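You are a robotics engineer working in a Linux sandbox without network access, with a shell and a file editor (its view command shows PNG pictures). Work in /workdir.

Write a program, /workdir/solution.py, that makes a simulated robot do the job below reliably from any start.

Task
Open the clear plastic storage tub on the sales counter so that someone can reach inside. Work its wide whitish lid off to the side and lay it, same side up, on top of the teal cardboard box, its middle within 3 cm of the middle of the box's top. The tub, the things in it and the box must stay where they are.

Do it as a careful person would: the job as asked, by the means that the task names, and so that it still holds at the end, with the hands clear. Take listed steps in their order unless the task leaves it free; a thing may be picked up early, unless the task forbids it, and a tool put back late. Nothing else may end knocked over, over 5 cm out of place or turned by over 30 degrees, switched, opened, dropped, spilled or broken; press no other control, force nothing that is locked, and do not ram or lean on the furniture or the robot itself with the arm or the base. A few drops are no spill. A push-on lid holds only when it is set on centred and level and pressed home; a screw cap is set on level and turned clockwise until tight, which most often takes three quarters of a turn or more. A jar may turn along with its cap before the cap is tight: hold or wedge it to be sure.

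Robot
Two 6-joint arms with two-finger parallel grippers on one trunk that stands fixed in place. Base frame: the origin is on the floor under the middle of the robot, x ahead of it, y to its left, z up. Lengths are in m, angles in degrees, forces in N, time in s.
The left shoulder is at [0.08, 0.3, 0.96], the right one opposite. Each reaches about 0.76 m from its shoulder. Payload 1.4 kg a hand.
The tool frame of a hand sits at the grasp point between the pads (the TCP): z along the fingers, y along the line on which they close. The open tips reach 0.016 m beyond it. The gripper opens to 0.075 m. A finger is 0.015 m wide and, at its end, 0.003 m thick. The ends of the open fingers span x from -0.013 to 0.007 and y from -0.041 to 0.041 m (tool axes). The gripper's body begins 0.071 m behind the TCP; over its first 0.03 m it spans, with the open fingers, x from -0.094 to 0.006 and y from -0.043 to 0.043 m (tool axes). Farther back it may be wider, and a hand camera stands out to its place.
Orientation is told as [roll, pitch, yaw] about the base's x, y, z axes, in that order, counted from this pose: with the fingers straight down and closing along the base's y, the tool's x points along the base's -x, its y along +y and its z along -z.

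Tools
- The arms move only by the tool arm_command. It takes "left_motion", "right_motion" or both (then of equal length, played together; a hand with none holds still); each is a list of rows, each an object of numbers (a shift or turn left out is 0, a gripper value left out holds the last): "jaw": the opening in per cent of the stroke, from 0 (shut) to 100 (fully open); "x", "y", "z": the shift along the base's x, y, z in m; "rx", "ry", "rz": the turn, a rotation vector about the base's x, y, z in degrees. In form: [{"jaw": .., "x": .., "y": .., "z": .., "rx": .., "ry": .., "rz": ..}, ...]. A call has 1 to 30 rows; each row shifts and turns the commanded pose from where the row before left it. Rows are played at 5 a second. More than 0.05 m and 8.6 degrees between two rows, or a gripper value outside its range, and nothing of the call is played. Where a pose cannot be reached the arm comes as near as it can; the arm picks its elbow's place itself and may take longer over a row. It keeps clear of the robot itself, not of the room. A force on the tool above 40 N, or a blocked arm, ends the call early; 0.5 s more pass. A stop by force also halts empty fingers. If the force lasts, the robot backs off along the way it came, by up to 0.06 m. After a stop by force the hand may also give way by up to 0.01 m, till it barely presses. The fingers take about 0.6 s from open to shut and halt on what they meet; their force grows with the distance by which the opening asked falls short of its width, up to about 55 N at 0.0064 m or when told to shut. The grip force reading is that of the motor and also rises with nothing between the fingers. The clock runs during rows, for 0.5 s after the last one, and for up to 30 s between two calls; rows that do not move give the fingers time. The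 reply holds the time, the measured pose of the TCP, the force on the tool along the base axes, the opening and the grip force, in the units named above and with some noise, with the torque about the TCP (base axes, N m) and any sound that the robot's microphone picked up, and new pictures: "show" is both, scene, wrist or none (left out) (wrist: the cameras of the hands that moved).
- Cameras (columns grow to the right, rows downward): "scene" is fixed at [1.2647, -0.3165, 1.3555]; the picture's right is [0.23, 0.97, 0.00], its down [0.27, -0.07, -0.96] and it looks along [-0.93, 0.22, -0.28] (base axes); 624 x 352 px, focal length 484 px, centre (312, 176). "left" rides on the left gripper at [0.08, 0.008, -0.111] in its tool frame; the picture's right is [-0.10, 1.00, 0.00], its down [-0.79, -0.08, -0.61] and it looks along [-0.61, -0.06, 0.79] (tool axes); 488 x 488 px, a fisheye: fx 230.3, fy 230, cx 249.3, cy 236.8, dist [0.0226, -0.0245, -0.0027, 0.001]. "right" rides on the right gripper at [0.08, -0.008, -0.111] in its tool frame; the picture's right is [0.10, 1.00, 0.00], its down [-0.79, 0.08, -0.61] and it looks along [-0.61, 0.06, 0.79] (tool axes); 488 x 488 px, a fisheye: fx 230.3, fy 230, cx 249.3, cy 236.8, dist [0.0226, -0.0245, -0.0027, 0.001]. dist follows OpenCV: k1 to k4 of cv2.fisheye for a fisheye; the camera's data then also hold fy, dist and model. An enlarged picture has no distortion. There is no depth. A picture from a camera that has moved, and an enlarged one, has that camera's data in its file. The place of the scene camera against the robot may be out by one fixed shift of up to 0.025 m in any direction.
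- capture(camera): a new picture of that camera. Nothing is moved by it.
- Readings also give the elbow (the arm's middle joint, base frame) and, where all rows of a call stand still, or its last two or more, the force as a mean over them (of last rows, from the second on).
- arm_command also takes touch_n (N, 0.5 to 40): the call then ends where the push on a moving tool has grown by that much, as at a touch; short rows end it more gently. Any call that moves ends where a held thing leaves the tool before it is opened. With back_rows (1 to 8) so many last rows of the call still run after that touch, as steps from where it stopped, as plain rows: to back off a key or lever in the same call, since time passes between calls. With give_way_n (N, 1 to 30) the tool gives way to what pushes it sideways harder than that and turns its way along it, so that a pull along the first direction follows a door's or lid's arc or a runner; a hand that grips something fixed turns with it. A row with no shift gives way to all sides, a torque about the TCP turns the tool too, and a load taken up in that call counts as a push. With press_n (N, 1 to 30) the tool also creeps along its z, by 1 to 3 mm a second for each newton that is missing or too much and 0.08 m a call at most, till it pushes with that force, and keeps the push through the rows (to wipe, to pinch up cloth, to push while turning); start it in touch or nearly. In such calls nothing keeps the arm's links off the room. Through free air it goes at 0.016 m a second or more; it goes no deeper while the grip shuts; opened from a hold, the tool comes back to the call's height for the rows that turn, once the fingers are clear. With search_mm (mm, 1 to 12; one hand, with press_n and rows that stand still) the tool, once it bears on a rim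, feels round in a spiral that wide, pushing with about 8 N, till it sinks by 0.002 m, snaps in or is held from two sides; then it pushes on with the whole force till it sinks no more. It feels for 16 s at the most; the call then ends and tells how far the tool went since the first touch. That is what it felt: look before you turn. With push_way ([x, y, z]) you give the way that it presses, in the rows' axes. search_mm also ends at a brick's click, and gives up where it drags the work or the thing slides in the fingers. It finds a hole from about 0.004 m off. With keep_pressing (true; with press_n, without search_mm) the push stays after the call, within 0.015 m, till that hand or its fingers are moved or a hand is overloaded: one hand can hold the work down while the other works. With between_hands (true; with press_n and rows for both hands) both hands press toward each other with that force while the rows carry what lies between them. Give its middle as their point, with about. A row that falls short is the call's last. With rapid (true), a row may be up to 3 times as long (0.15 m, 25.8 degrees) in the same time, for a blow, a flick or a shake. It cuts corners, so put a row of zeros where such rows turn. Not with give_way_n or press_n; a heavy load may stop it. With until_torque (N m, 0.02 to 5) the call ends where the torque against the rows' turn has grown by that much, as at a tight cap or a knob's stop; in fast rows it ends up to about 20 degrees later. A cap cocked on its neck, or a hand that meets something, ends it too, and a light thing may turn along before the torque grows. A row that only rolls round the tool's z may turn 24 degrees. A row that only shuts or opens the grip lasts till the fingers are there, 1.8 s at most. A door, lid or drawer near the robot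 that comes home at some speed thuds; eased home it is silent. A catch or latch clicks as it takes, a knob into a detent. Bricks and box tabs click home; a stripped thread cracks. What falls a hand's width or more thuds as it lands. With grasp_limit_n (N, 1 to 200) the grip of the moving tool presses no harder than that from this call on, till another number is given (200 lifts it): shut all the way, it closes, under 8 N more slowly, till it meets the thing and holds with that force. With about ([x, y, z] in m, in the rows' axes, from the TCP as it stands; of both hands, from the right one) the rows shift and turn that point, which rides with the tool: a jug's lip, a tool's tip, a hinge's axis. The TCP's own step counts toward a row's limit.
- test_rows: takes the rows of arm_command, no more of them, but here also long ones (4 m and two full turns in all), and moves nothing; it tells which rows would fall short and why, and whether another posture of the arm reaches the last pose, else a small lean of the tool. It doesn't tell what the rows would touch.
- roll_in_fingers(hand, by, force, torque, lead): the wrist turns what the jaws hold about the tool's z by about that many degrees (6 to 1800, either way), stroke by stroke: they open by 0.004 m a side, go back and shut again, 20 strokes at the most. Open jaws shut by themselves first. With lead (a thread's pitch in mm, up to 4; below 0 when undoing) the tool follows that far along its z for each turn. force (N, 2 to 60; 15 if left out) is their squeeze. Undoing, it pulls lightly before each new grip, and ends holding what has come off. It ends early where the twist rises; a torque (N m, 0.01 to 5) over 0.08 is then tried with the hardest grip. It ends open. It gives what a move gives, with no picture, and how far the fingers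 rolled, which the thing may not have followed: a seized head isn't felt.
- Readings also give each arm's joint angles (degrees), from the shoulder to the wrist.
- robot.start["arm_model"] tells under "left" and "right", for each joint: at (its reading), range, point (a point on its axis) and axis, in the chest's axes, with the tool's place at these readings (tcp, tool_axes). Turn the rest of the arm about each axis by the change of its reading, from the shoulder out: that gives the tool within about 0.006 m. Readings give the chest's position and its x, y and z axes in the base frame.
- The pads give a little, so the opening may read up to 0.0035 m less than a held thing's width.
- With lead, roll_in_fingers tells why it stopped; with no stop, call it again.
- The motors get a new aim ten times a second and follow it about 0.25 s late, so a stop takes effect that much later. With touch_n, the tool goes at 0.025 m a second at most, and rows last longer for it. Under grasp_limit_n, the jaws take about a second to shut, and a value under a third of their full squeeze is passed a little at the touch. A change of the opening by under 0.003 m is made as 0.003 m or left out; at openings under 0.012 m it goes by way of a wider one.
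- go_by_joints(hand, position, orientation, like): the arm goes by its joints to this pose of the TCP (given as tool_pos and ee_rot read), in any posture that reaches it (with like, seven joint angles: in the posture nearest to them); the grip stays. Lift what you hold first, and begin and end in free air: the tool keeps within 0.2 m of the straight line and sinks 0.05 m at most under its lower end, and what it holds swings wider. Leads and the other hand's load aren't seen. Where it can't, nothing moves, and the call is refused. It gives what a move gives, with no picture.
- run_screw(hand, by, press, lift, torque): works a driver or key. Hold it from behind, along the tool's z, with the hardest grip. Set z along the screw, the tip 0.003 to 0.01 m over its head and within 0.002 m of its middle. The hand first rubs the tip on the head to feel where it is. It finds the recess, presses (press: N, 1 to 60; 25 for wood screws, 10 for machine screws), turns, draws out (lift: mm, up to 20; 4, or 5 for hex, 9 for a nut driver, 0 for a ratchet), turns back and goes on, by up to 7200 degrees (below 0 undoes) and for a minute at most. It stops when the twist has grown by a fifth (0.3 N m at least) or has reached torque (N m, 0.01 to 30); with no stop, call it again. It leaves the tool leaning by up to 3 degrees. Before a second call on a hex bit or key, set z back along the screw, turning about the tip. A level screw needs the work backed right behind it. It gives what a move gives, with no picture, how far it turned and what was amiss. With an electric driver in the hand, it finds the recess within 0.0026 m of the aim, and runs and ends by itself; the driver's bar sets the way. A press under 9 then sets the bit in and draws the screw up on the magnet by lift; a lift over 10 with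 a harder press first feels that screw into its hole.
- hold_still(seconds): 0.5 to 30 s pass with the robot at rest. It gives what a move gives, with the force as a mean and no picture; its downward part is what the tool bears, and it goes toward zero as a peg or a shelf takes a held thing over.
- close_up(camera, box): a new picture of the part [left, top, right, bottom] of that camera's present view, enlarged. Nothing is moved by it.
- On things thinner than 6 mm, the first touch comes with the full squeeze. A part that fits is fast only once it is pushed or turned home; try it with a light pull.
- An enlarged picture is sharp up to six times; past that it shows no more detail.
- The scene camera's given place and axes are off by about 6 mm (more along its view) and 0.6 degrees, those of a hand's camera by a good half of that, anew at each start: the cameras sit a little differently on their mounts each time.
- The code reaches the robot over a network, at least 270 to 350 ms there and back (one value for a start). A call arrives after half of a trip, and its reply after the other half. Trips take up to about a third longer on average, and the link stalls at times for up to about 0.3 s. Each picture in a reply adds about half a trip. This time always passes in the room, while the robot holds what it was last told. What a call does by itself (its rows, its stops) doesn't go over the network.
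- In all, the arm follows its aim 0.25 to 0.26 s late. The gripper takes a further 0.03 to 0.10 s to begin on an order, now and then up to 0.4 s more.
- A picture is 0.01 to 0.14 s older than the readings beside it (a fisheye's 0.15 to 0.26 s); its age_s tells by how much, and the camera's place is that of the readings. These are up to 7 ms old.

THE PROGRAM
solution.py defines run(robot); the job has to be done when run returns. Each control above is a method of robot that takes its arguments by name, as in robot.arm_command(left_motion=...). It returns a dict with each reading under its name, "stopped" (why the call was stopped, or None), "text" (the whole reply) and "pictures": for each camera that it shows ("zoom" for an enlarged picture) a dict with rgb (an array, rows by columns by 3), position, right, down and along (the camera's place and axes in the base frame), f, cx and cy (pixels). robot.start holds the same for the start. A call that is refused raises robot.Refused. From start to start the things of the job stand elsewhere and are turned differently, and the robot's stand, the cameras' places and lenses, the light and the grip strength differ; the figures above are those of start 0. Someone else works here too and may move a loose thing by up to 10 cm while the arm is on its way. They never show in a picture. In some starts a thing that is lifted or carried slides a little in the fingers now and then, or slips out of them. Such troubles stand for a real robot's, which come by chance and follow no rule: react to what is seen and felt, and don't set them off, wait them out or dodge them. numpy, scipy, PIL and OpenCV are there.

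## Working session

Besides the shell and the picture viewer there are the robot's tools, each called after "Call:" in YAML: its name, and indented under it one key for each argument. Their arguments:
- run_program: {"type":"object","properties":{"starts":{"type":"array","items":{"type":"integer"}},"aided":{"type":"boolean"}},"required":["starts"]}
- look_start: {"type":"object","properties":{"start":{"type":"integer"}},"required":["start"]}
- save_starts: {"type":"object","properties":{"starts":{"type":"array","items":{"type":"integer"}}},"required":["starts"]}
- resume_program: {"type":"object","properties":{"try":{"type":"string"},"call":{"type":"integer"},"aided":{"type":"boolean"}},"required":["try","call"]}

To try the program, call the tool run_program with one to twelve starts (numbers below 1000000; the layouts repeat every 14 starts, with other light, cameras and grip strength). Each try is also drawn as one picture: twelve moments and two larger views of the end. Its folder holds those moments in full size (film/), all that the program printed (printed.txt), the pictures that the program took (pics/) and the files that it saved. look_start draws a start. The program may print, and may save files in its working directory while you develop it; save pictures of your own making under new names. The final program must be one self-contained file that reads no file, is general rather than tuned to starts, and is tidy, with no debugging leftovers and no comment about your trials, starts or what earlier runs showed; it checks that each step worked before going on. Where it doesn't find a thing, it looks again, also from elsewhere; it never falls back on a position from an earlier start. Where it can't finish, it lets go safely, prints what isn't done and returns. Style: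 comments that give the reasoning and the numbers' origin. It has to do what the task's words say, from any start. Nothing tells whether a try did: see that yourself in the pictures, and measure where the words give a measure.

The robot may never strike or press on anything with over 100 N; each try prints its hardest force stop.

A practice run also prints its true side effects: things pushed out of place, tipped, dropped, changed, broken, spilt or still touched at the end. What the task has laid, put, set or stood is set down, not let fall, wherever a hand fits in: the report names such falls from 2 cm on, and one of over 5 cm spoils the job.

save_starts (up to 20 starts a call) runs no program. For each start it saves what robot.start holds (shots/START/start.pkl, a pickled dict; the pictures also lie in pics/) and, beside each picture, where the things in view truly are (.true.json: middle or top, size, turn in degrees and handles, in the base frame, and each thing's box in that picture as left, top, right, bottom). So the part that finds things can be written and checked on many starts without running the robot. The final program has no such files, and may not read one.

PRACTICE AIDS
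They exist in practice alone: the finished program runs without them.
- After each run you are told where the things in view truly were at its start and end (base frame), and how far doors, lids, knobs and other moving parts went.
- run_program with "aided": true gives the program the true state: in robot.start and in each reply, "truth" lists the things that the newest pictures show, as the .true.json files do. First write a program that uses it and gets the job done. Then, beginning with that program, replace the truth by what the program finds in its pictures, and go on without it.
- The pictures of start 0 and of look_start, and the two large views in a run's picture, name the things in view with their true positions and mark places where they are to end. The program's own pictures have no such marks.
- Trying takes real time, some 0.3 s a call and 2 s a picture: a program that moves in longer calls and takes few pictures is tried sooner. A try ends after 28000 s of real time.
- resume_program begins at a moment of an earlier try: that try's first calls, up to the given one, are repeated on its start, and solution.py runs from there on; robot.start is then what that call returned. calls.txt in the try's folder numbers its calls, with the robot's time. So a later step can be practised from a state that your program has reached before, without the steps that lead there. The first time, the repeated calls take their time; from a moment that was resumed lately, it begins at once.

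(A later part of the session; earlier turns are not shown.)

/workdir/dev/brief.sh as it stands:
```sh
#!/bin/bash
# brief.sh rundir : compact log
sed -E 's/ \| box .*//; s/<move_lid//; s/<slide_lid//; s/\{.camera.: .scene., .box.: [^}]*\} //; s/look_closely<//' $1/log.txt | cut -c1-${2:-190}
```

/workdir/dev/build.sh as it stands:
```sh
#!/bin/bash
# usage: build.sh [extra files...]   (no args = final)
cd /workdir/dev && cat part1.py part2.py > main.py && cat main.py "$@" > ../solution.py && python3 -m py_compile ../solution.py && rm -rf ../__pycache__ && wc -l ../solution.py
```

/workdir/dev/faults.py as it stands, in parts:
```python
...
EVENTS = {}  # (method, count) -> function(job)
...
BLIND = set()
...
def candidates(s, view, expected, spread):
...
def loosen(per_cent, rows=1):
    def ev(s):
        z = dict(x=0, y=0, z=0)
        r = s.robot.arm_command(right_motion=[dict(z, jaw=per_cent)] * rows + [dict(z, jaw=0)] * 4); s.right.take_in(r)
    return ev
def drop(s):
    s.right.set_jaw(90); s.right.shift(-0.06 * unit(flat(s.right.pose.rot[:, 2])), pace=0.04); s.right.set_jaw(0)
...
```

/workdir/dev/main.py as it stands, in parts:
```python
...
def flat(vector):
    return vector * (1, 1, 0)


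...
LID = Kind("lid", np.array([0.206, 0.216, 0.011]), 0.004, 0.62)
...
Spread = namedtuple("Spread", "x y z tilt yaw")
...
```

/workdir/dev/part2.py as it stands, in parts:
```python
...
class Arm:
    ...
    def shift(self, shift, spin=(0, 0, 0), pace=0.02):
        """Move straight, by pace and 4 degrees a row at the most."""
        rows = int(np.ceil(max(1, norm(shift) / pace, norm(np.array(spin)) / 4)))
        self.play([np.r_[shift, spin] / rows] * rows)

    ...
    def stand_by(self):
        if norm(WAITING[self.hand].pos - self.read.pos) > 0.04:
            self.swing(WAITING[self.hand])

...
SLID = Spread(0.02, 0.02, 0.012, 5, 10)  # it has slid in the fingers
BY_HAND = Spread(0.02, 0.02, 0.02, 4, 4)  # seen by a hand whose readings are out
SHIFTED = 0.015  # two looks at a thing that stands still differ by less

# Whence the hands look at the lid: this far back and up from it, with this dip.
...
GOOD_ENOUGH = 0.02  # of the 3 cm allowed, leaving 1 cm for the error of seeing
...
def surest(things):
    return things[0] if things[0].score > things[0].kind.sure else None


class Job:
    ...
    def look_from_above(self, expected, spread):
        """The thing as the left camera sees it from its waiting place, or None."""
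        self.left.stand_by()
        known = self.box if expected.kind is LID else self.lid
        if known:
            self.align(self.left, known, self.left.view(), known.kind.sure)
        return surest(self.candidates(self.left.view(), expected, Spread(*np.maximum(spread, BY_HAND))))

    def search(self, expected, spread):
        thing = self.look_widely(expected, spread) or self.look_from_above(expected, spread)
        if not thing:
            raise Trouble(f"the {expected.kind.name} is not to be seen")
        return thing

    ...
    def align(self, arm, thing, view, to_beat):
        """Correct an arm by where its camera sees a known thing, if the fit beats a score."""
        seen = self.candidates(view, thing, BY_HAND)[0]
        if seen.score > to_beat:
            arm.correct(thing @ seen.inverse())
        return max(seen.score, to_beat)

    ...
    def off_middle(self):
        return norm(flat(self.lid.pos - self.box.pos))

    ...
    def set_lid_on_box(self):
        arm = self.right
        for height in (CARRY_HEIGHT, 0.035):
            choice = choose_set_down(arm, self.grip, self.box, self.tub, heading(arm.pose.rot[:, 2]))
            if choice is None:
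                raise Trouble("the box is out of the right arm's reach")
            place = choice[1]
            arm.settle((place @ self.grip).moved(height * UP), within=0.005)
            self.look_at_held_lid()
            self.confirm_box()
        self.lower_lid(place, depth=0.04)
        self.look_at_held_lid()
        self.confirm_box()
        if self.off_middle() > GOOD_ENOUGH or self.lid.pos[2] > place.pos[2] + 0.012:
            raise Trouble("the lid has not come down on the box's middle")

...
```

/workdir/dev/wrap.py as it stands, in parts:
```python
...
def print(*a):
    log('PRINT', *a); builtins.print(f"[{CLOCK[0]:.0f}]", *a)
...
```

```bash
cd /workdir; dev/brief.sh runs/020_start146 200 | grep -v "close_up\|capture" | grep -v "locate box \[624" | sed -n 1,140p | cut -c1-170
```

```text
[   0.0] PRINT I box hidden from the scene camera
[   3.3] l swing<stand_by<look_from_above<search<look_around n10 d[ 74.  67. 247.] jaw None -> [0.3817, 0.3708, 1.2769] [-1.3, -64.5, -18.7] F [2.6, 1.9, 5.6] gap 0.0749 
[   3.3]    locate box fish score 0.68 pos [ 0.6098 -0.2614  0.9932] yaw 33.3 tilt 1.2 from-exp [  59.8 -261.4   18.2] err [  0.8 -22.4  18.2] -0.7 (8.9s)
[   3.3]    locate lid [624 352] score 0.96 pos [0.5495 0.2583 1.0553] yaw -0.1 tilt 0.8 from-exp [ -0.5 258.3  19.8] err [-0.5  8.3 20.3] -0.1 (3.9s)
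[   3.3]    locate lid [624 352] score 0.99 pos [0.5506 0.2571 1.0558] yaw -0.1 tilt 0.8 from-exp [ 1.1 -1.2  0.5] err [ 0.6  7.1 20.8] -0.1 (1.1s)
[  21.8] l swing<hover<align_from n12 d[ 109. -108. -101.] jaw 0 -> [0.4861, 0.2616, 1.1836] [40.6, -0.5, -95.7] F [1.9, -0.2, 2.8] gap 0.0 
[  21.8]    locate lid [624 352] score 0.95 pos [0.5503 0.2572 1.0556] yaw -0.3 tilt 0.8 from-exp [-0.2  0.2 -0.2] err [ 0.3  7.2 20.6] -0.3 (0.6s)
[  21.8]    locate lid fish score 0.94 pos [0.5511 0.2425 1.0378] yaw 0.0 tilt 2.2 from-exp [  0.6 -14.6 -18. ] err [ 1.1 -7.5  2.8] 0.0 (1.0s)
[  21.8]    correct left [ 0.9  7.6 19.4] [ 2.8  0.6 -0.1]
[  26.2] l shift<line<settle n5 d[ 47. -11. -83.] jaw None -> [0.5329, 0.25, 1.0972] [32.2, -1.7, -94.8] F [-6.3, 0.8, -4.3] gap 0.0 
[  26.2]    locate lid [624 352] score 0.94 pos [0.5503 0.2572 1.0555] yaw -0.4 tilt 0.9 from-exp [-0.3  0.1 -0.3] err [ 0.3  7.2 20.5] -0.4 (0.7s)
[  28.7] l shift<line n3 d[  0.   0. -27.] jaw None -> [0.5371, 0.2494, 1.0661] [32.2, -2.9, -95.0] F [5.9, -2.4, 4.2] gap 0.0 
[  29.6] l shift<line n1 d[-4.  1. -3.] jaw None -> [0.5334, 0.2496, 1.0629] [32.9, -2.9, -94.9] F [6.4, -1.8, 3.0] gap 0.0 
[  31.0] l shift<press_down n3 d[ -4.   0. -12.] jaw None -> [0.5309, 0.2503, 1.0565] [33.9, -3.1, -94.9] F [6.1, -1.0, 3.6] gap 0.0 
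[  32.4] l shift<press_down n3 d[ -4.   0. -12.] jaw None -> [0.5302, 0.2502, 1.0558] [35.9, -3.3, -95.1] F [4.3, -0.8, 6.7] gap 0.0 
[  33.6] l shift<press_down n2 d[-2.  0. -5.] jaw None -> [0.5299, 0.2501, 1.0555] [37.1, -3.4, -95.2] F [3.3, -1.2, 5.1] gap 0.0 
[  36.4] l shift<draw_lid n10 d[-58.   0.   0.] jaw None -> [0.4773, 0.2514, 1.0555] [37.8, -2.9, -95.3] F [6.7, -1.8, 5.2] gap 0.0 
[  36.4]    locate lid [624 352] score 0.92 pos [0.4993 0.2602 1.0559] yaw -0.1 tilt 0.7 from-exp [-25.1   2.4   0.1] err [ 0.3  7.2 20.9] -0.1 (0.7s)
[  38.7] l shift<draw_lid n2 d[-7. -3.  0.] jaw None -> [0.4708, 0.2495, 1.0551] [37.9, -2.8, -95.1] F [4.7, -0.4, 4.1] gap 0.0 
[  38.7]    locate lid [624 352] score 0.94 pos [0.4945 0.2592 1.0559] yaw -0.0 tilt 0.7 from-exp [-1.5 -0.   0.1] err [ 0.5  7.2 20.9] -0.0 (0.6s)
[  41.4] l shift n4 d[13.  2. 31.] jaw None -> [0.4682, 0.2503, 1.0703] [33.9, -2.8, -95.1] F [-4.0, 0.2, -3.6] gap 0.0 
[  42.8] l shift n3 d[ 0.  0. 50.] jaw None -> [0.4683, 0.2514, 1.1212] [33.9, -2.9, -95.0] F [-6.2, 1.0, -5.7] gap 0.0 
[  46.0] l swing<stand_by n12 d[-88. 118. 159.] jaw None -> [0.3836, 0.371, 1.275] [-0.3, -64.6, -19.9] F [-0.1, -2.4, -6.1] gap 0.0 
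[  46.0]    locate lid [624 352] score 0.98 pos [0.4883 0.26   1.0558] yaw -0.6 tilt 0.8 from-exp [-6.2  0.8 -0.2] err [ 0.3  7.  20.8] 0.4 (0.7s)
[  46.0]    locate lid fish score 0.98 pos [0.4899 0.2646 1.06  ] yaw -2.0 tilt 1.7 from-exp [1.5 4.6 4.3] err [ 1.9 11.6 25. ] -1.0 (1.4s)
[  46.0]    correct left [-0.2  3.6 15.1] [2.  1.4 1.2]
[  46.0]    locate box fish score 0.69 pos [ 0.6153 -0.2428  0.9811] yaw 34.4 tilt 1.1 from-exp [  5.4  18.6 -12.2] err [ 6.3 -3.8  6.1] 0.4 (2.7s)
[  46.0]    tub [0.5506 0.2571 0.9953] -0.1 
[  56.0] r swing<stand_by<hover<align_from<take_lid n7 d[ 64.  63. 125.] jaw None -> [0.2997, -0.4011, 1.1565] [15.3, -36.3, -35.2] F [0.1, -2.2, 0.8] gap 0.0749 
[  61.0] r swing<hover<align_from<take_lid n21 d[ 72. 581.  60.] jaw 70 -> [0.3708, 0.179, 1.2194] [80.3, -0.7, -61.2] F [-2.8, -6.5, -3.8] gap 0.053 
[  61.0]    locate lid [624 352] score 0.99 pos [0.4882 0.2603 1.0557] yaw -0.6 tilt 0.8 from-exp [-0.2  0.3 -0.1] err [ 0.2  7.3 20.7] 0.4 (0.6s)
[  61.0]    locate lid fish score 0.93 pos [0.4853 0.2532 1.0417] yaw -0.6 tilt 0.5 from-exp [ -3.   -6.8 -14.1] err [-2.7  0.2  6.7] 0.4 (1.1s)
[  61.0]    correct right [ 4.1  5.1 14. ] [ 0.6  0.3 -0. ]
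[  61.0]    locate lid fish score 0.97 pos [0.4869 0.2618 1.0577] yaw -0.7 tilt 0.9 from-exp [-1.4  1.8  1.9] err [-1.1  8.8 22.7] 0.3 (1.2s)
[  61.0]    correct left [ 0.   2.4 12.3] [1.9 1.1 1.2]
[  61.0]    locate box fish score 0.67 pos [ 0.6174 -0.2455  0.9809] yaw 34.6 tilt 0.9 from-exp [ 2.2 -2.7 -0.2] err [ 8.4 -6.5  5.9] 0.6 (2.8s)
[  71.9] r shift<line<take_lid n7 d[ -42.  -27. -113.] jaw None -> [0.3325, 0.1536, 1.1119] [90.5, 0.1, -60.9] F [1.4, 1.2, 1.8] gap 0.053 
[  71.9]    locate lid fish score 0.98 pos [0.4896 0.2582 1.0541] yaw -0.6 tilt 0.7 from-exp [ 1.3 -1.9 -1.6] err [ 1.6  5.2 19.1] 0.4 (1.1s)
[  71.9]    correct left [-0.6  3.9 14.5] [2.  1.2 1.2]
[  71.9]    locate box fish score 0.69 pos [ 0.6156 -0.2432  0.9814] yaw 34.5 tilt 1.1 from-exp [-1.8  2.3  0.5] err [ 6.6 -4.2  6.4] 0.5 (3.6s)
[  80.0] r shift<line<settle<take_lid n4 d[ -4.  -1. -70.] jaw None -> [0.3284, 0.1526, 1.0426] [90.1, -0.5, -60.8] F [0.3, -0.5, 2.5] gap 0.053 
[  80.0]    locate lid [624 352] score 0.99 pos [0.488  0.2605 1.0556] yaw -0.7 tilt 0.8 from-exp [-0.4  0.4 -0.2] err [-0.   7.5 20.6] 0.3 (0.6s)
[  83.4] r shift<line<settle<take_lid n8 d[74. 41. -1.] jaw None -> [0.3995, 0.1917, 1.0407] [90.5, -0.8, -60.6] F [-4.8, -5.9, 1.4] gap 0.053 
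[  84.4] r shift<line<settle<take_lid n1 d[3. 2. 1.] jaw None -> [0.4019, 0.1946, 1.0414] [89.9, -0.8, -60.7] F [-2.8, -4.0, 0.2] gap 0.053 
[  85.6] r set_jaw<take_lid n1 d[0. 0. 0.] jaw 30 -> [0.402, 0.1946, 1.0415] [90.0, -0.8, -60.7] F [-2.7, -3.0, 0.3] gap 0.0229 
[  86.8] r set_jaw<take_lid n1 d[0. 0. 0.] jaw 0 -> [0.4018, 0.1947, 1.0416] [90.0, -0.8, -60.7] F [-2.7, -2.9, 0.6] gap 0.0104 
[  89.0] r shift<line<settle<lift_lid n7 d[ 0.  0. 65.] jaw None -> [0.4038, 0.1962, 1.0792] [87.0, -2.5, -60.6] F [0.0, -0.2, -4.4] gap 0.0104 
[  90.4] r shift<line<settle<lift_lid n3 d[-2. -2. 27.] jaw None -> [0.4026, 0.1969, 1.1019] [89.1, -1.3, -60.6] F [0.9, 0.8, -1.2] gap 0.0104 
[  90.4]    locate lid [624 352] score 0.99 pos [0.4911 0.2596 1.1141] yaw -0.7 tilt 0.9 from-exp [ 2.2 -2.8 -0.7] err [ 2.1  3.6 21.1] -0.7 (1.0s)
[  90.4]    locate lid fish score 0.91 pos [0.4902 0.2618 1.1132] yaw -0.6 tilt 1.1 from-exp [-0.9  2.2 -0.8] err [ 1.2  5.8 20.2] -0.6 (1.0s)
[  90.4]    correct left [ 1.   1.1 16.1] [2.2 1.4 1.1]
[  90.4]    locate box fish score 0.70 pos [ 0.6306 -0.2669  0.9793] yaw 31.7 tilt 6.6 from-exp [ 15.  -23.7  -2.1] err [ 21.6 -27.9   4.3] -2.3 (2.5s)
[  90.4]    tub [0.5506 0.2571 0.9953] -0.1 
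[ 103.9] r shift<line<settle<set_lid_on_box n27 d[ 135. -520.  -11.] jaw None -> [0.5359, -0.3253, 1.1107] [91.6, 2.4, -65.1] F [-3.4, 2.2, -0.9] gap 0.0104 
[ 104.9] r shift<line<settle<set_lid_on_box n1 d[  2.   2. -19.] jaw None -> [0.5389, -0.3246, 1.0962] [90.6, -1.2, -64.9] F [-1.9, 1.4, -2.0] gap 0.0104 
[ 105.9] r shift<line<settle<set_lid_on_box n1 d[-1.  2. -5.] jaw None -> [0.5383, -0.3236, 1.0935] [90.3, -0.9, -64.8] F [2.0, -1.0, 2.0] gap 0.0104 
[ 105.9]    locate lid [624 352] score 0.97 pos [ 0.629  -0.2676  1.1089] yaw -5.0 tilt 1.6 from-exp [-1.8 -0.4  1.1] err [ 1.   5.4 14.9] 0.0 (0.8s)
[ 109.2] r shift<line<settle<set_lid_on_box n2 d[  1.   1. -33.] jaw None -> [0.5388, -0.3224, 1.0598] [88.9, -2.1, -64.6] F [-0.7, -0.7, 0.3] gap 0.0104 
[ 109.2]    locate lid [624 352] score 0.97 pos [ 0.629  -0.2653  1.0728] yaw -4.7 tilt 0.8 from-exp [-0.3  0.8  0.2] err [ 1.   5.7 15.8] 0.3 (1.1s)
[ 113.0] r shift<line<lower_lid<set_lid_on_box n3 d[  1.  -1. -22.] jaw None -> [0.5398, -0.3233, 1.0381] [89.9, -2.6, -65.4] F [0.0, -0.3, 1.6] gap 0.0104 
[ 114.2] r shift<lower_lid<set_lid_on_box n2 d[ 0.  0. -6.] jaw None -> [0.5401, -0.3238, 1.0376] [90.4, -2.9, -65.4] F [-1.1, 0.2, 2.5] gap 0.0104 
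[ 115.4] r shift<lower_lid<set_lid_on_box n2 d[ 0.  0. -6.] jaw None -> [0.5404, -0.3239, 1.0362] [91.0, -2.8, -65.5] F [0.8, -0.5, 4.3] gap 0.0104 
[ 115.4]    locate lid [624 352] score 0.98 pos [ 0.632  -0.2678  1.0539] yaw -5.7 tilt 1.6 from-exp [0.7 0.3 1.2] err [ 1.   6.2 15.9] -0.7 (0.9s)
[ 115.4] PRINT Trying again, as the lid has not come down on the box's middle.
[ 119.8] r shift<line<settle<lift_lid n7 d[ 0.  0. 67.] jaw None -> [0.5407, -0.3233, 1.0802] [88.9, -1.2, -65.4] F [-1.0, -0.5, -4.0] gap 0.0104 
[ 121.2] r shift<line<settle<lift_lid n3 d[-0. -1. 23.] jaw None -> [0.5407, -0.3238, 1.101] [90.8, -3.1, -65.5] F [0.3, 0.2, -2.6] gap 0.0104 
[ 121.2]    locate lid [624 352] score 0.98 pos [ 0.632  -0.2683  1.1157] yaw -5.5 tilt 1.3 from-exp [-0.4 -0.6 -2.6] err [ 1.   5.7 14.7] -0.5 (0.8s)
[ 121.2]    tub [0.5506 0.2571 0.9953] -0.1 
[ 125.0] r shift<line<settle<set_lid_on_box n1 d[-1.  1. -9.] jaw None -> [0.5405, -0.3243, 1.0982] [90.2, -2.7, -65.3] F [3.0, -0.3, -1.7] gap 0.0104 
[ 126.0] r shift<line<settle<set_lid_on_box n1 d[-1.  1. -6.] jaw None -> [0.5403, -0.3228, 1.0973] [90.1, -2.7, -65.1] F [1.4, -1.2, 1.3] gap 0.0104 
[ 127.1] r shift<line<settle<set_lid_on_box n1 d[-1. -0. -5.] jaw None -> [0.5386, -0.3226, 1.0948] [90.1, -2.5, -65.0] F [-2.1, 0.1, 1.6] gap 0.0104 
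[ 127.1]    locate lid [624 352] score 0.99 pos [ 0.6283 -0.2648  1.1087] yaw -5.0 tilt 0.5 from-exp [-1.2  1.5  0.3] err [ 0.3  6.2 14.7] -0.0 (1.0s)
[ 130.7] r shift<line<settle<set_lid_on_box n2 d[  2.  -2. -33.] jaw None -> [0.542, -0.3244, 1.0623] [89.8, -2.3, -64.7] F [1.0, 0.6, 0.8] gap 0.0104 
[ 130.7]    locate lid [624 352] score 0.98 pos [ 0.6322 -0.2655  1.0764] yaw -4.7 tilt 0.2 from-exp [0.8 0.7 0.7] err [ 0.2  6.5 15.4] 0.3 (0.9s)
[ 134.3] r shift<line<lower_lid<set_lid_on_box n3 d[ -2.  -1. -25.] jaw None -> [0.5399, -0.3245, 1.0379] [89.5, -2.2, -64.8] F [-1.2, 0.5, 2.5] gap 0.0104 
[ 135.4] r shift<lower_lid<set_lid_on_box n2 d[ 0.  0. -6.] jaw None -> [0.54, -0.3246, 1.036] [90.3, -2.2, -64.9] F [1.1, -0.4, 2.0] gap 0.0104 
[ 136.6] r shift<lower_lid<set_lid_on_box n2 d[ 0.  0. -6.] jaw None -> [0.5399, -0.3243, 1.035] [91.0, -2.2, -64.8] F [-1.0, -0.2, 3.5] gap 0.0104 
[ 136.6]    locate lid [624 352] score 0.97 pos [ 0.63   -0.2641  1.0519] yaw -4.6 tilt 1.4 from-exp [-0.2  1.4  0.6] err [ 0.   6.9 14.9] 0.4 (0.8s)
[ 136.6] PRINT Trying again, as the lid has not come down on the box's middle.
[ 141.0] r shift<line<settle<lift_lid n7 d[ 0.  0. 69.] jaw None -> [0.5401, -0.3242, 1.081] [88.9, -0.6, -64.8] F [-0.4, 0.3, -3.2] gap 0.0104 
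[ 142.4] r shift<line<settle<lift_lid n3 d[-0. -0. 23.] jaw None -> [0.5397, -0.3241, 1.1028] [90.7, -2.6, -64.8] F [-0.3, 1.0, -2.2] gap 0.0104 
[ 142.4]    locate lid [624 352] score 0.99 pos [ 0.6297 -0.265   1.1168] yaw -4.8 tilt 0.9 from-exp [-0.2 -1.1 -2.2] err [-0.3  6.  14.8] 0.2 (0.9s)
[ 142.4]    tub [0.5506 0.2571 0.9953] -0.1 
[ 146.2] r shift<line<settle<set_lid_on_box n1 d[  1.  -2. -11.] jaw None -> [0.5396, -0.3253, 1.1024] [90.7, -3.0, -64.9] F [0.6, 1.4, 0.0] gap 0.0104 
[ 147.2] r shift<line<settle<set_lid_on_box n1 d[  1.  -0. -10.] jaw None -> [0.5404, -0.3254, 1.0985] [90.4, -2.7, -64.9] F [-0.1, -0.2, 1.7] gap 0.0104 
[ 148.2] r shift<line<settle<set_lid_on_box n1 d[ 0. -0. -6.] jaw None -> [0.5399, -0.3262, 1.0893] [89.6, -2.0, -65.0] F [-0.1, 0.3, 1.7] gap 0.0104 
[ 148.2]    locate lid [624 352] score 0.98 pos [ 0.6303 -0.2669  1.1028] yaw -4.8 tilt 0.3 from-exp [0.3 0.5 1.3] err [ 0.3  6.1 14.8] 0.2 (0.9s)
[ 151.6] r shift<line<settle<set_lid_on_box n2 d[  0.  -0. -28.] jaw None -> [0.5411, -0.3265, 1.0615] [89.7, -2.2, -65.0] F [-0.1, 0.5, 1.5] gap 0.0104 
[ 151.6]    locate lid [624 352] score 0.98 pos [ 0.6314 -0.2674  1.0756] yaw -4.9 tilt 0.1 from-exp [-0.1 -0.2  0.4] err [ 0.4  5.6 15.6] 0.1 (1.0s)
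[ 155.4] r shift<line<lower_lid<set_lid_on_box n3 d[ -1.   0. -24.] jaw None -> [0.5409, -0.3259, 1.0385] [89.8, -2.3, -64.9] F [1.2, -0.7, 2.1] gap 0.0104 
[ 156.6] r shift<lower_lid<set_lid_on_box n2 d[ 0.  0. -6.] jaw None -> [0.5405, -0.3269, 1.0371] [90.5, -2.8, -65.1] F [0.4, -0.5, 2.7] gap 0.0104 
[ 157.8] r shift<lower_lid<set_lid_on_box n2 d[ 0.  0. -6.] jaw None -> [0.5407, -0.3265, 1.0357] [91.1, -2.6, -65.0] F [0.3, 0.0, 2.6] gap 0.0104 
[ 157.8]    locate lid [624 352] score 0.97 pos [ 0.6315 -0.2675  1.0531] yaw -5.0 tilt 1.5 from-exp [ 0.6 -0.1  1. ] err [ 0.5  5.5 15.1] -0.0 (1.1s)
[ 157.8] PRINT Trying again, as the lid has not come down on the box's middle.
[ 162.4] r shift<line<settle<lift_lid n7 d[ 0.  0. 68.] jaw None -> [0.5408, -0.3261, 1.0802] [88.9, -1.1, -65.0] F [-0.7, 0.8, -3.7] gap 0.0104 
[ 163.8] r shift<line<settle<lift_lid n3 d[-0. -0. 23.] jaw None -> [0.5412, -0.3268, 1.1028] [90.7, -3.3, -65.1] F [-4.5, 1.7, -4.5] gap 0.0104 
[ 163.8]    locate lid [624 352] score 0.99 pos [ 0.6315 -0.2682  1.1173] yaw -5.0 tilt 1.3 from-exp [-0.7 -0.3 -2.1] err [ 0.5  5.8 14.3] -0.0 (0.9s)
[ 163.8]    tub [0.5506 0.2571 0.9953] -0.1 
[ 167.6] r shift<line<settle<set_lid_on_box n1 d[ -1.   1. -11.] jaw None -> [0.5411, -0.3262, 1.1029] [91.0, -3.4, -65.1] F [2.5, -1.1, 1.8] gap 0.0104 
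[ 168.6] r shift<line<settle<set_lid_on_box n1 d[ -1.   1. -11.] jaw None -> [0.5391, -0.3249, 1.0952] [90.2, -2.5, -64.9] F [0.9, 0.4, 0.7] gap 0.0104 
[ 168.6]    locate lid [624 352] score 0.99 pos [ 0.6273 -0.2641  1.1091] yaw -3.2 tilt 0.4 from-exp [-1.9  1.9  0.1] err [ 0.3  5.9 15.1] -0.2 (0.8s)
[ 172.0] r shift<line<settle<set_lid_on_box n2 d[  3.  -3. -34.] jaw None -> [0.5428, -0.3278, 1.0608] [89.5, -2.0, -64.9] F [0.7, 0.3, 2.1] gap 0.0104 
[ 172.0]    locate lid [624 352] score 0.99 pos [ 0.6311 -0.2653  1.0741] yaw -3.1 tilt 0.4 from-exp [0.2 1.8 0.5] err [ 0.1  6.7 15.1] -0.1 (0.9s)
[ 175.6] r shift<line<lower_lid<set_lid_on_box n3 d[ -1.  -1. -23.] jaw None -> [0.5426, -0.3285, 1.0385] [90.0, -2.2, -65.0] F [0.6, 0.7, 1.2] gap 0.0104 
[ 176.8] r shift<lower_lid<set_lid_on_box n2 d[ 0.  0. -6.] jaw None -> [0.5431, -0.3287, 1.0366] [90.6, -2.4, -65.0] F [1.8, 0.2, 1.6] gap 0.0104 
[ 177.9] r shift<lower_lid<set_lid_on_box n2 d[ 0.  0. -6.] jaw None -> [0.5429, -0.3287, 1.0351] [91.1, -2.2, -65.0] F [0.3, -0.3, 3.4] gap 0.0104 
[ 177.9]    locate lid [624 352] score 0.98 pos [ 0.6313 -0.2659  1.0519] yaw -3.1 tilt 1.4 from-exp [0.  0.4 0.8] err [ 0.3  6.1 14.9] -0.1 (1.2s)
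[ 177.9] PRINT Trying again, as the lid has not come down on the box's middle.
[ 182.7] r shift<line<settle<lift_lid<put_lid_back n7 d[ 0.  0. 69.] jaw None -> [0.5428, -0.3285, 1.0813] [89.1, -0.7, -64.9] F [-0.5, 1.4, -3.6] gap 0.0104 
[ 184.1] r shift<line<settle<lift_lid<put_lid_back n3 d[ 0. -0. 23.] jaw None -> [0.5434, -0.3294, 1.1029] [91.0, -2.7, -65.0] F [-0.1, 0.7, -2.6] gap 0.0104 
[ 184.1]    locate lid [624 352] score 0.99 pos [ 0.6317 -0.2678  1.1178] yaw -3.3 tilt 1.2 from-exp [-0.1 -1.2 -1.7] err [-0.3  6.2 14.8] -0.3 (1.2s)
[ 192.1] r shift<line<settle<put_lid_back n28 d[-141.  524.    4.] jaw None -> [0.4018, 0.1915, 1.113] [90.5, -3.7, -62.3] F [-3.5, -8.3, -2.4] gap 0.0104 
[ 193.1] r shift<line<settle<put_lid_back n1 d[ 1.  3. -6.] jaw None -> [0.403, 0.1942, 1.1049] [90.0, -2.5, -62.6] F [-0.7, -2.8, 1.0] gap 0.0104 
[ 193.1]    locate lid [624 352] score 0.98 pos [0.4923 0.2562 1.1179] yaw -1.1 tilt 2.0 from-exp [ 3.4 -3.1 -0.2] err [ 1.3  5.2 20.9] -0.1 (1.0s)
[ 196.6] r shift<line<lower_lid<put_lid_back n6 d[ -3.   3. -52.] jaw None -> [0.4007, 0.1987, 1.0586] [91.0, 0.2, -62.3] F [-0.4, -0.7, 1.5] gap 0.0104 
[ 197.8] r shift<lower_lid<put_lid_back n2 d[ 0.  0. -6.] jaw None -> [0.4001, 0.1987, 1.0529] [91.1, 0.2, -62.2] F [0.8, 0.2, 2.8] gap 0.0104 
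[ 198.9] r shift<lower_lid<put_lid_back n2 d[ 0.  0. -6.] jaw None -> [0.4005, 0.1987, 1.0465] [91.0, 0.2, -62.3] F [0.3, 0.2, 1.7] gap 0.0104 
[ 200.1] r shift<lower_lid<put_lid_back n2 d[ 0.  0. -6.] jaw None -> [0.4006, 0.1994, 1.041] [91.1, 0.2, -62.2] F [-0.2, -0.8, 1.3] gap 0.0104 
[ 201.3] r shift<lower_lid<put_lid_back n2 d[ 0.  0. -6.] jaw None -> [0.4005, 0.1996, 1.0411] [92.0, 0.9, -62.3] F [0.1, -0.9, 3.2] gap 0.0104 
[ 202.5] r set_jaw<let_go n1 d[0. 0. 0.] jaw 22 -> [0.4005, 0.1996, 1.0413] [92.0, 1.0, -62.3] F [0.9, 0.4, 1.7] gap 0.0164 
[ 203.9] r set_jaw<let_go n1 d[0. 0. 0.] jaw 95 -> [0.4005, 0.1995, 1.0446] [92.8, 1.8, -62.3] F [-1.2, -0.7, 1.8] gap 0.071 
[ 204.9] r shift<line<let_go n1 d[0. 0. 2.] jaw None -> [0.4006, 0.1997, 1.0381] [91.4, 0.8, -62.3] F [0.3, 0.0, -2.3] gap 0.071 
[ 207.1] r shift<line<let_go n7 d[-71. -37.   9.] jaw None -> [0.3303, 0.165, 1.0441] [91.2, 0.6, -61.9] F [2.3, 4.5, -2.3] gap 0.071 
[ 208.9] r shift<let_go n5 d[ 0.  0. 92.] jaw None -> [0.3307, 0.1639, 1.1324] [91.2, 0.6, -61.9] F [1.6, 1.8, -2.4] gap 0.071 
[ 213.7] r swing<stand_by n20 d[ -31. -564.   28.] jaw None -> [0.3001, -0.4028, 1.1672] [16.7, -36.7, -35.9] F [0.5, 2.0, -4.8] gap 0.071 
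[ 213.7]    locate lid [624 352] score 0.91 pos [0.487  0.266  1.0545] yaw -0.8 tilt 0.8 from-exp [-2.5  4.  14.7] err [-2.  10.  19.5] 0.2 (0.6s)
[ 213.7]    locate lid [624 352] score 0.77 pos [0.465  0.2834 1.0419] yaw 0.1 tilt 0.9 from-exp [-24.5  21.5   2.1] err [-24.   27.4   6.9] 1.1 (0.7s)
[ 213.7]    locate lid [624 352] score 0.91 pos [0.4868 0.2661 1.0544] yaw -0.8 tilt 0.8 from-exp [ 21.7 -17.3  12.5] err [-2.2 10.1 19.4] 0.2 (0.6s)
[ 213.7]    locate lid fish score 0.97 pos [0.4896 0.2608 1.0569] yaw -1.0 tilt 1.1 from-exp [ 2.9 -5.3  2.5] err [ 0.6  4.8 21.9] 0.0 (1.1s)
[ 213.7]    correct left [-2.8  6.9 12.9] [2.  1.3 1.4]
[ 213.7]    locate box fish score 0.73 pos [ 0.6334 -0.2693  0.9782] yaw 31.8 tilt 7.3 from-exp [ 2.8 -2.4 -1.2] err [ 24.4 -30.3   3.2] -2.2 (3.0s)
[ 213.7]    tub [0.5506 0.2571 0.9953] -0.1 
[ 228.4] r swing<hover<align_from<take_lid n21 d[ 66. 583.  33.] jaw 70 -> [0.3618, 0.1783, 1.2056] [80.3, -1.3, -61.0] F [-1.3, -5.4, -2.2] gap 0.052 
[ 228.4]    locate lid [624 352] score 0.98 pos [0.4892 0.2635 1.0557] yaw -0.7 tilt 0.8 from-exp [ 2.4 -2.7  1.4] err [ 0.2  7.5 20.7] 0.3 (0.8s)
[ 228.4]    locate lid fish score 0.93 pos [0.4884 0.2637 1.0561] yaw -0.8 tilt 0.4 from-exp [ 1.6 -2.4  1.8] err [-0.6  7.7 21.1] 0.2 (1.5s)
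[ 228.4]    correct right [ 2.3  6.4 11.6] [ 0.9  0.3 -0. ]
[ 228.4]    locate lid fish score 0.97 pos [0.4869 0.2662 1.0543] yaw -0.7 tilt 0.8 from-exp [ 0.1  0.1 -0.1] err [-2.1 10.2 19.3] 0.3 (1.2s)
[ 228.4]    correct left [-2.9  6.9 12.9] [2.  1.2 1.3]
[ 228.4]    locate box fish score 0.58 pos [ 0.6128 -0.2407  0.9793] yaw 34.6 tilt 1.3 from-exp [-20.6  28.6   1.1] err [ 3.8 -1.7  4.3] 0.6 (3.9s)
[ 240.7] r shift<line<take_lid n6 d[-33. -21. -98.] jaw None -> [0.3317, 0.1595, 1.1137] [90.6, 0.2, -61.1] F [0.5, -0.2, 2.7] gap 0.052 
```

View /workdir/runs/020_start146/film.png

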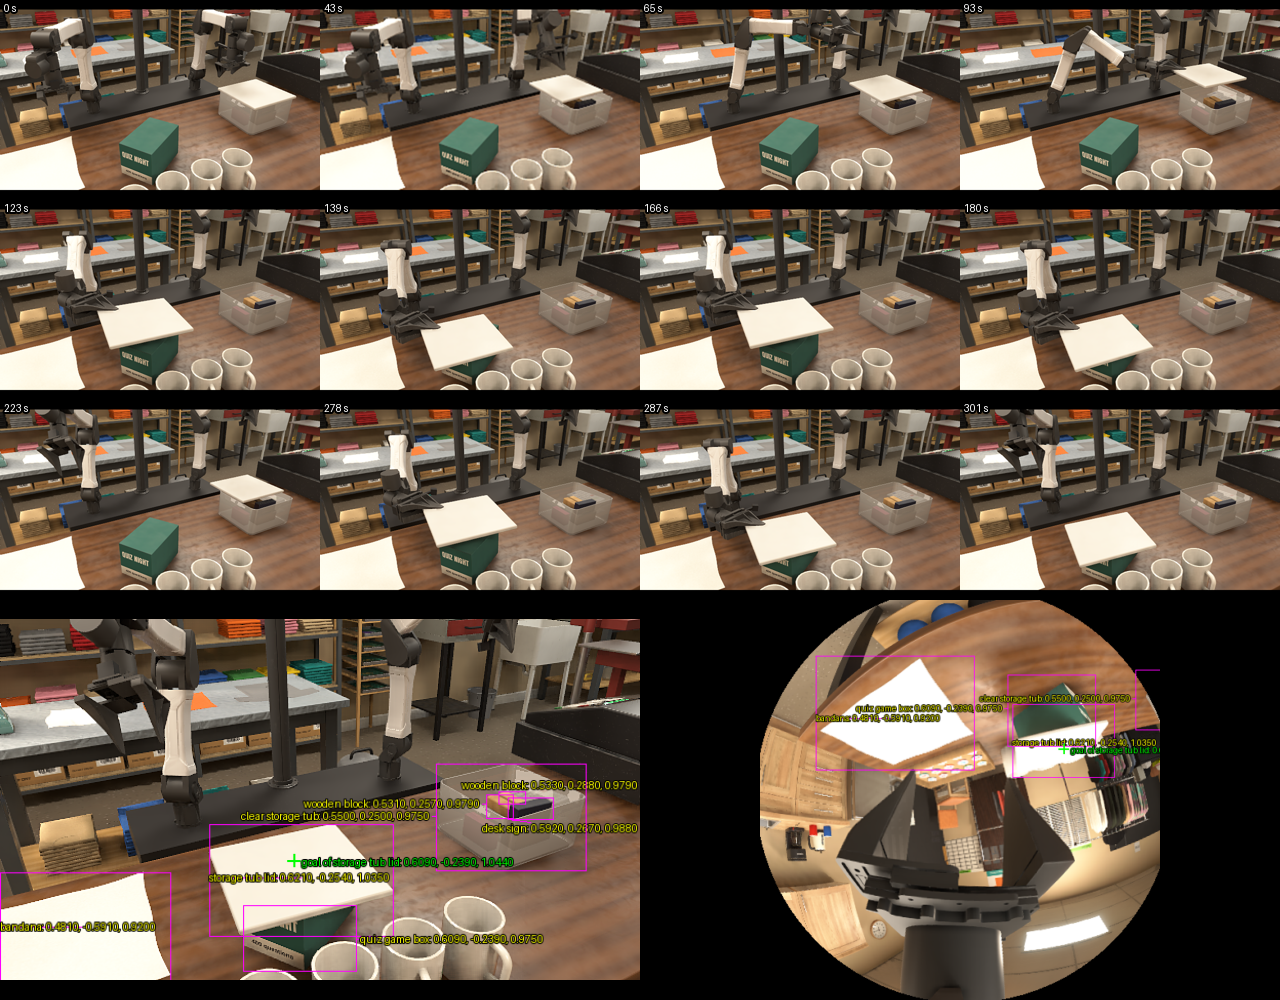

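```bash
cd /workdir/dev; python3 - <<'E'
s=open('part2.py').read()
s=s.replace('''BY_HAND = Spread(0.02, 0.02, 0.02, 4, 4)  # seen by a hand whose readings are out
''','''BY_HAND = Spread(0.02, 0.02, 0.02, 4, 4)  # seen by a hand whose readings are out
FROM_AFAR = Spread(0.02, 0.02, 0.012, 1.2, 4)  # seen across the counter by an aligned hand
''')
old=s[s.index("        self.left.stand_by()\n        known"):s.index("    def search(")]
new='''        self.left.stand_by()
        view, doubt = self.left.view(), BY_HAND
        known = self.box if expected.kind is LID else self.lid
        if known and self.align(self.left, known, view, known.kind.sure) > known.kind.sure:
            view, doubt = self.left.view(), FROM_AFAR
        return surest(self.candidates(view, expected, Spread(*np.maximum(spread, doubt))))

'''
s=s.replace(old,new)
s=s.replace('''        if self.off_middle() > GOOD_ENOUGH or self.lid.pos[2] > place.pos[2] + 0.012:
''','''        # Seen 18 mm too high, it rests on something else; errors of seeing are smaller than that.
        if self.off_middle() > GOOD_ENOUGH or self.lid.pos[2] > place.pos[2] + 0.018:
''')
open('part2.py','w').write(s)
E
cat > sc2.py <<'E'
def drop_between(s):
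    s.right.shift(flat(s.box.pos - s.lid.pos) * 0.55); drop(s)
def scenario(n):
    if n == 0: print('G dropped on the tub'); EVENTS['look_at_held_lid', 1] = drop
    if n == 1: print('H dropped over the box'); EVENTS['look_at_held_lid', 2] = drop
    if n == 2: print('K dropped on the way'); EVENTS['set_lid_on_box', 1] = drop_between
    if n == 3: print('H2 dropped low over the box'); EVENTS['lower_lid', 1] = drop
    if n == 4: print('F2 slides a lot'); EVENTS['set_lid_on_box', 1] = loosen(30, 4)
    if n == 5: print('I box hidden from the scene camera'); BLIND.add('box')
    if n == 6: print('I box hidden from the scene camera'); BLIND.add('box')
    if n == 7: print('L lid hidden from the scene camera at first'); BLIND.add('lid'); EVENTS['confirm_lid', 1] = lambda s: BLIND.clear()
E
./build.sh wrap.py faults.py sc2.py
```

```text
1158 ../solution.py
```

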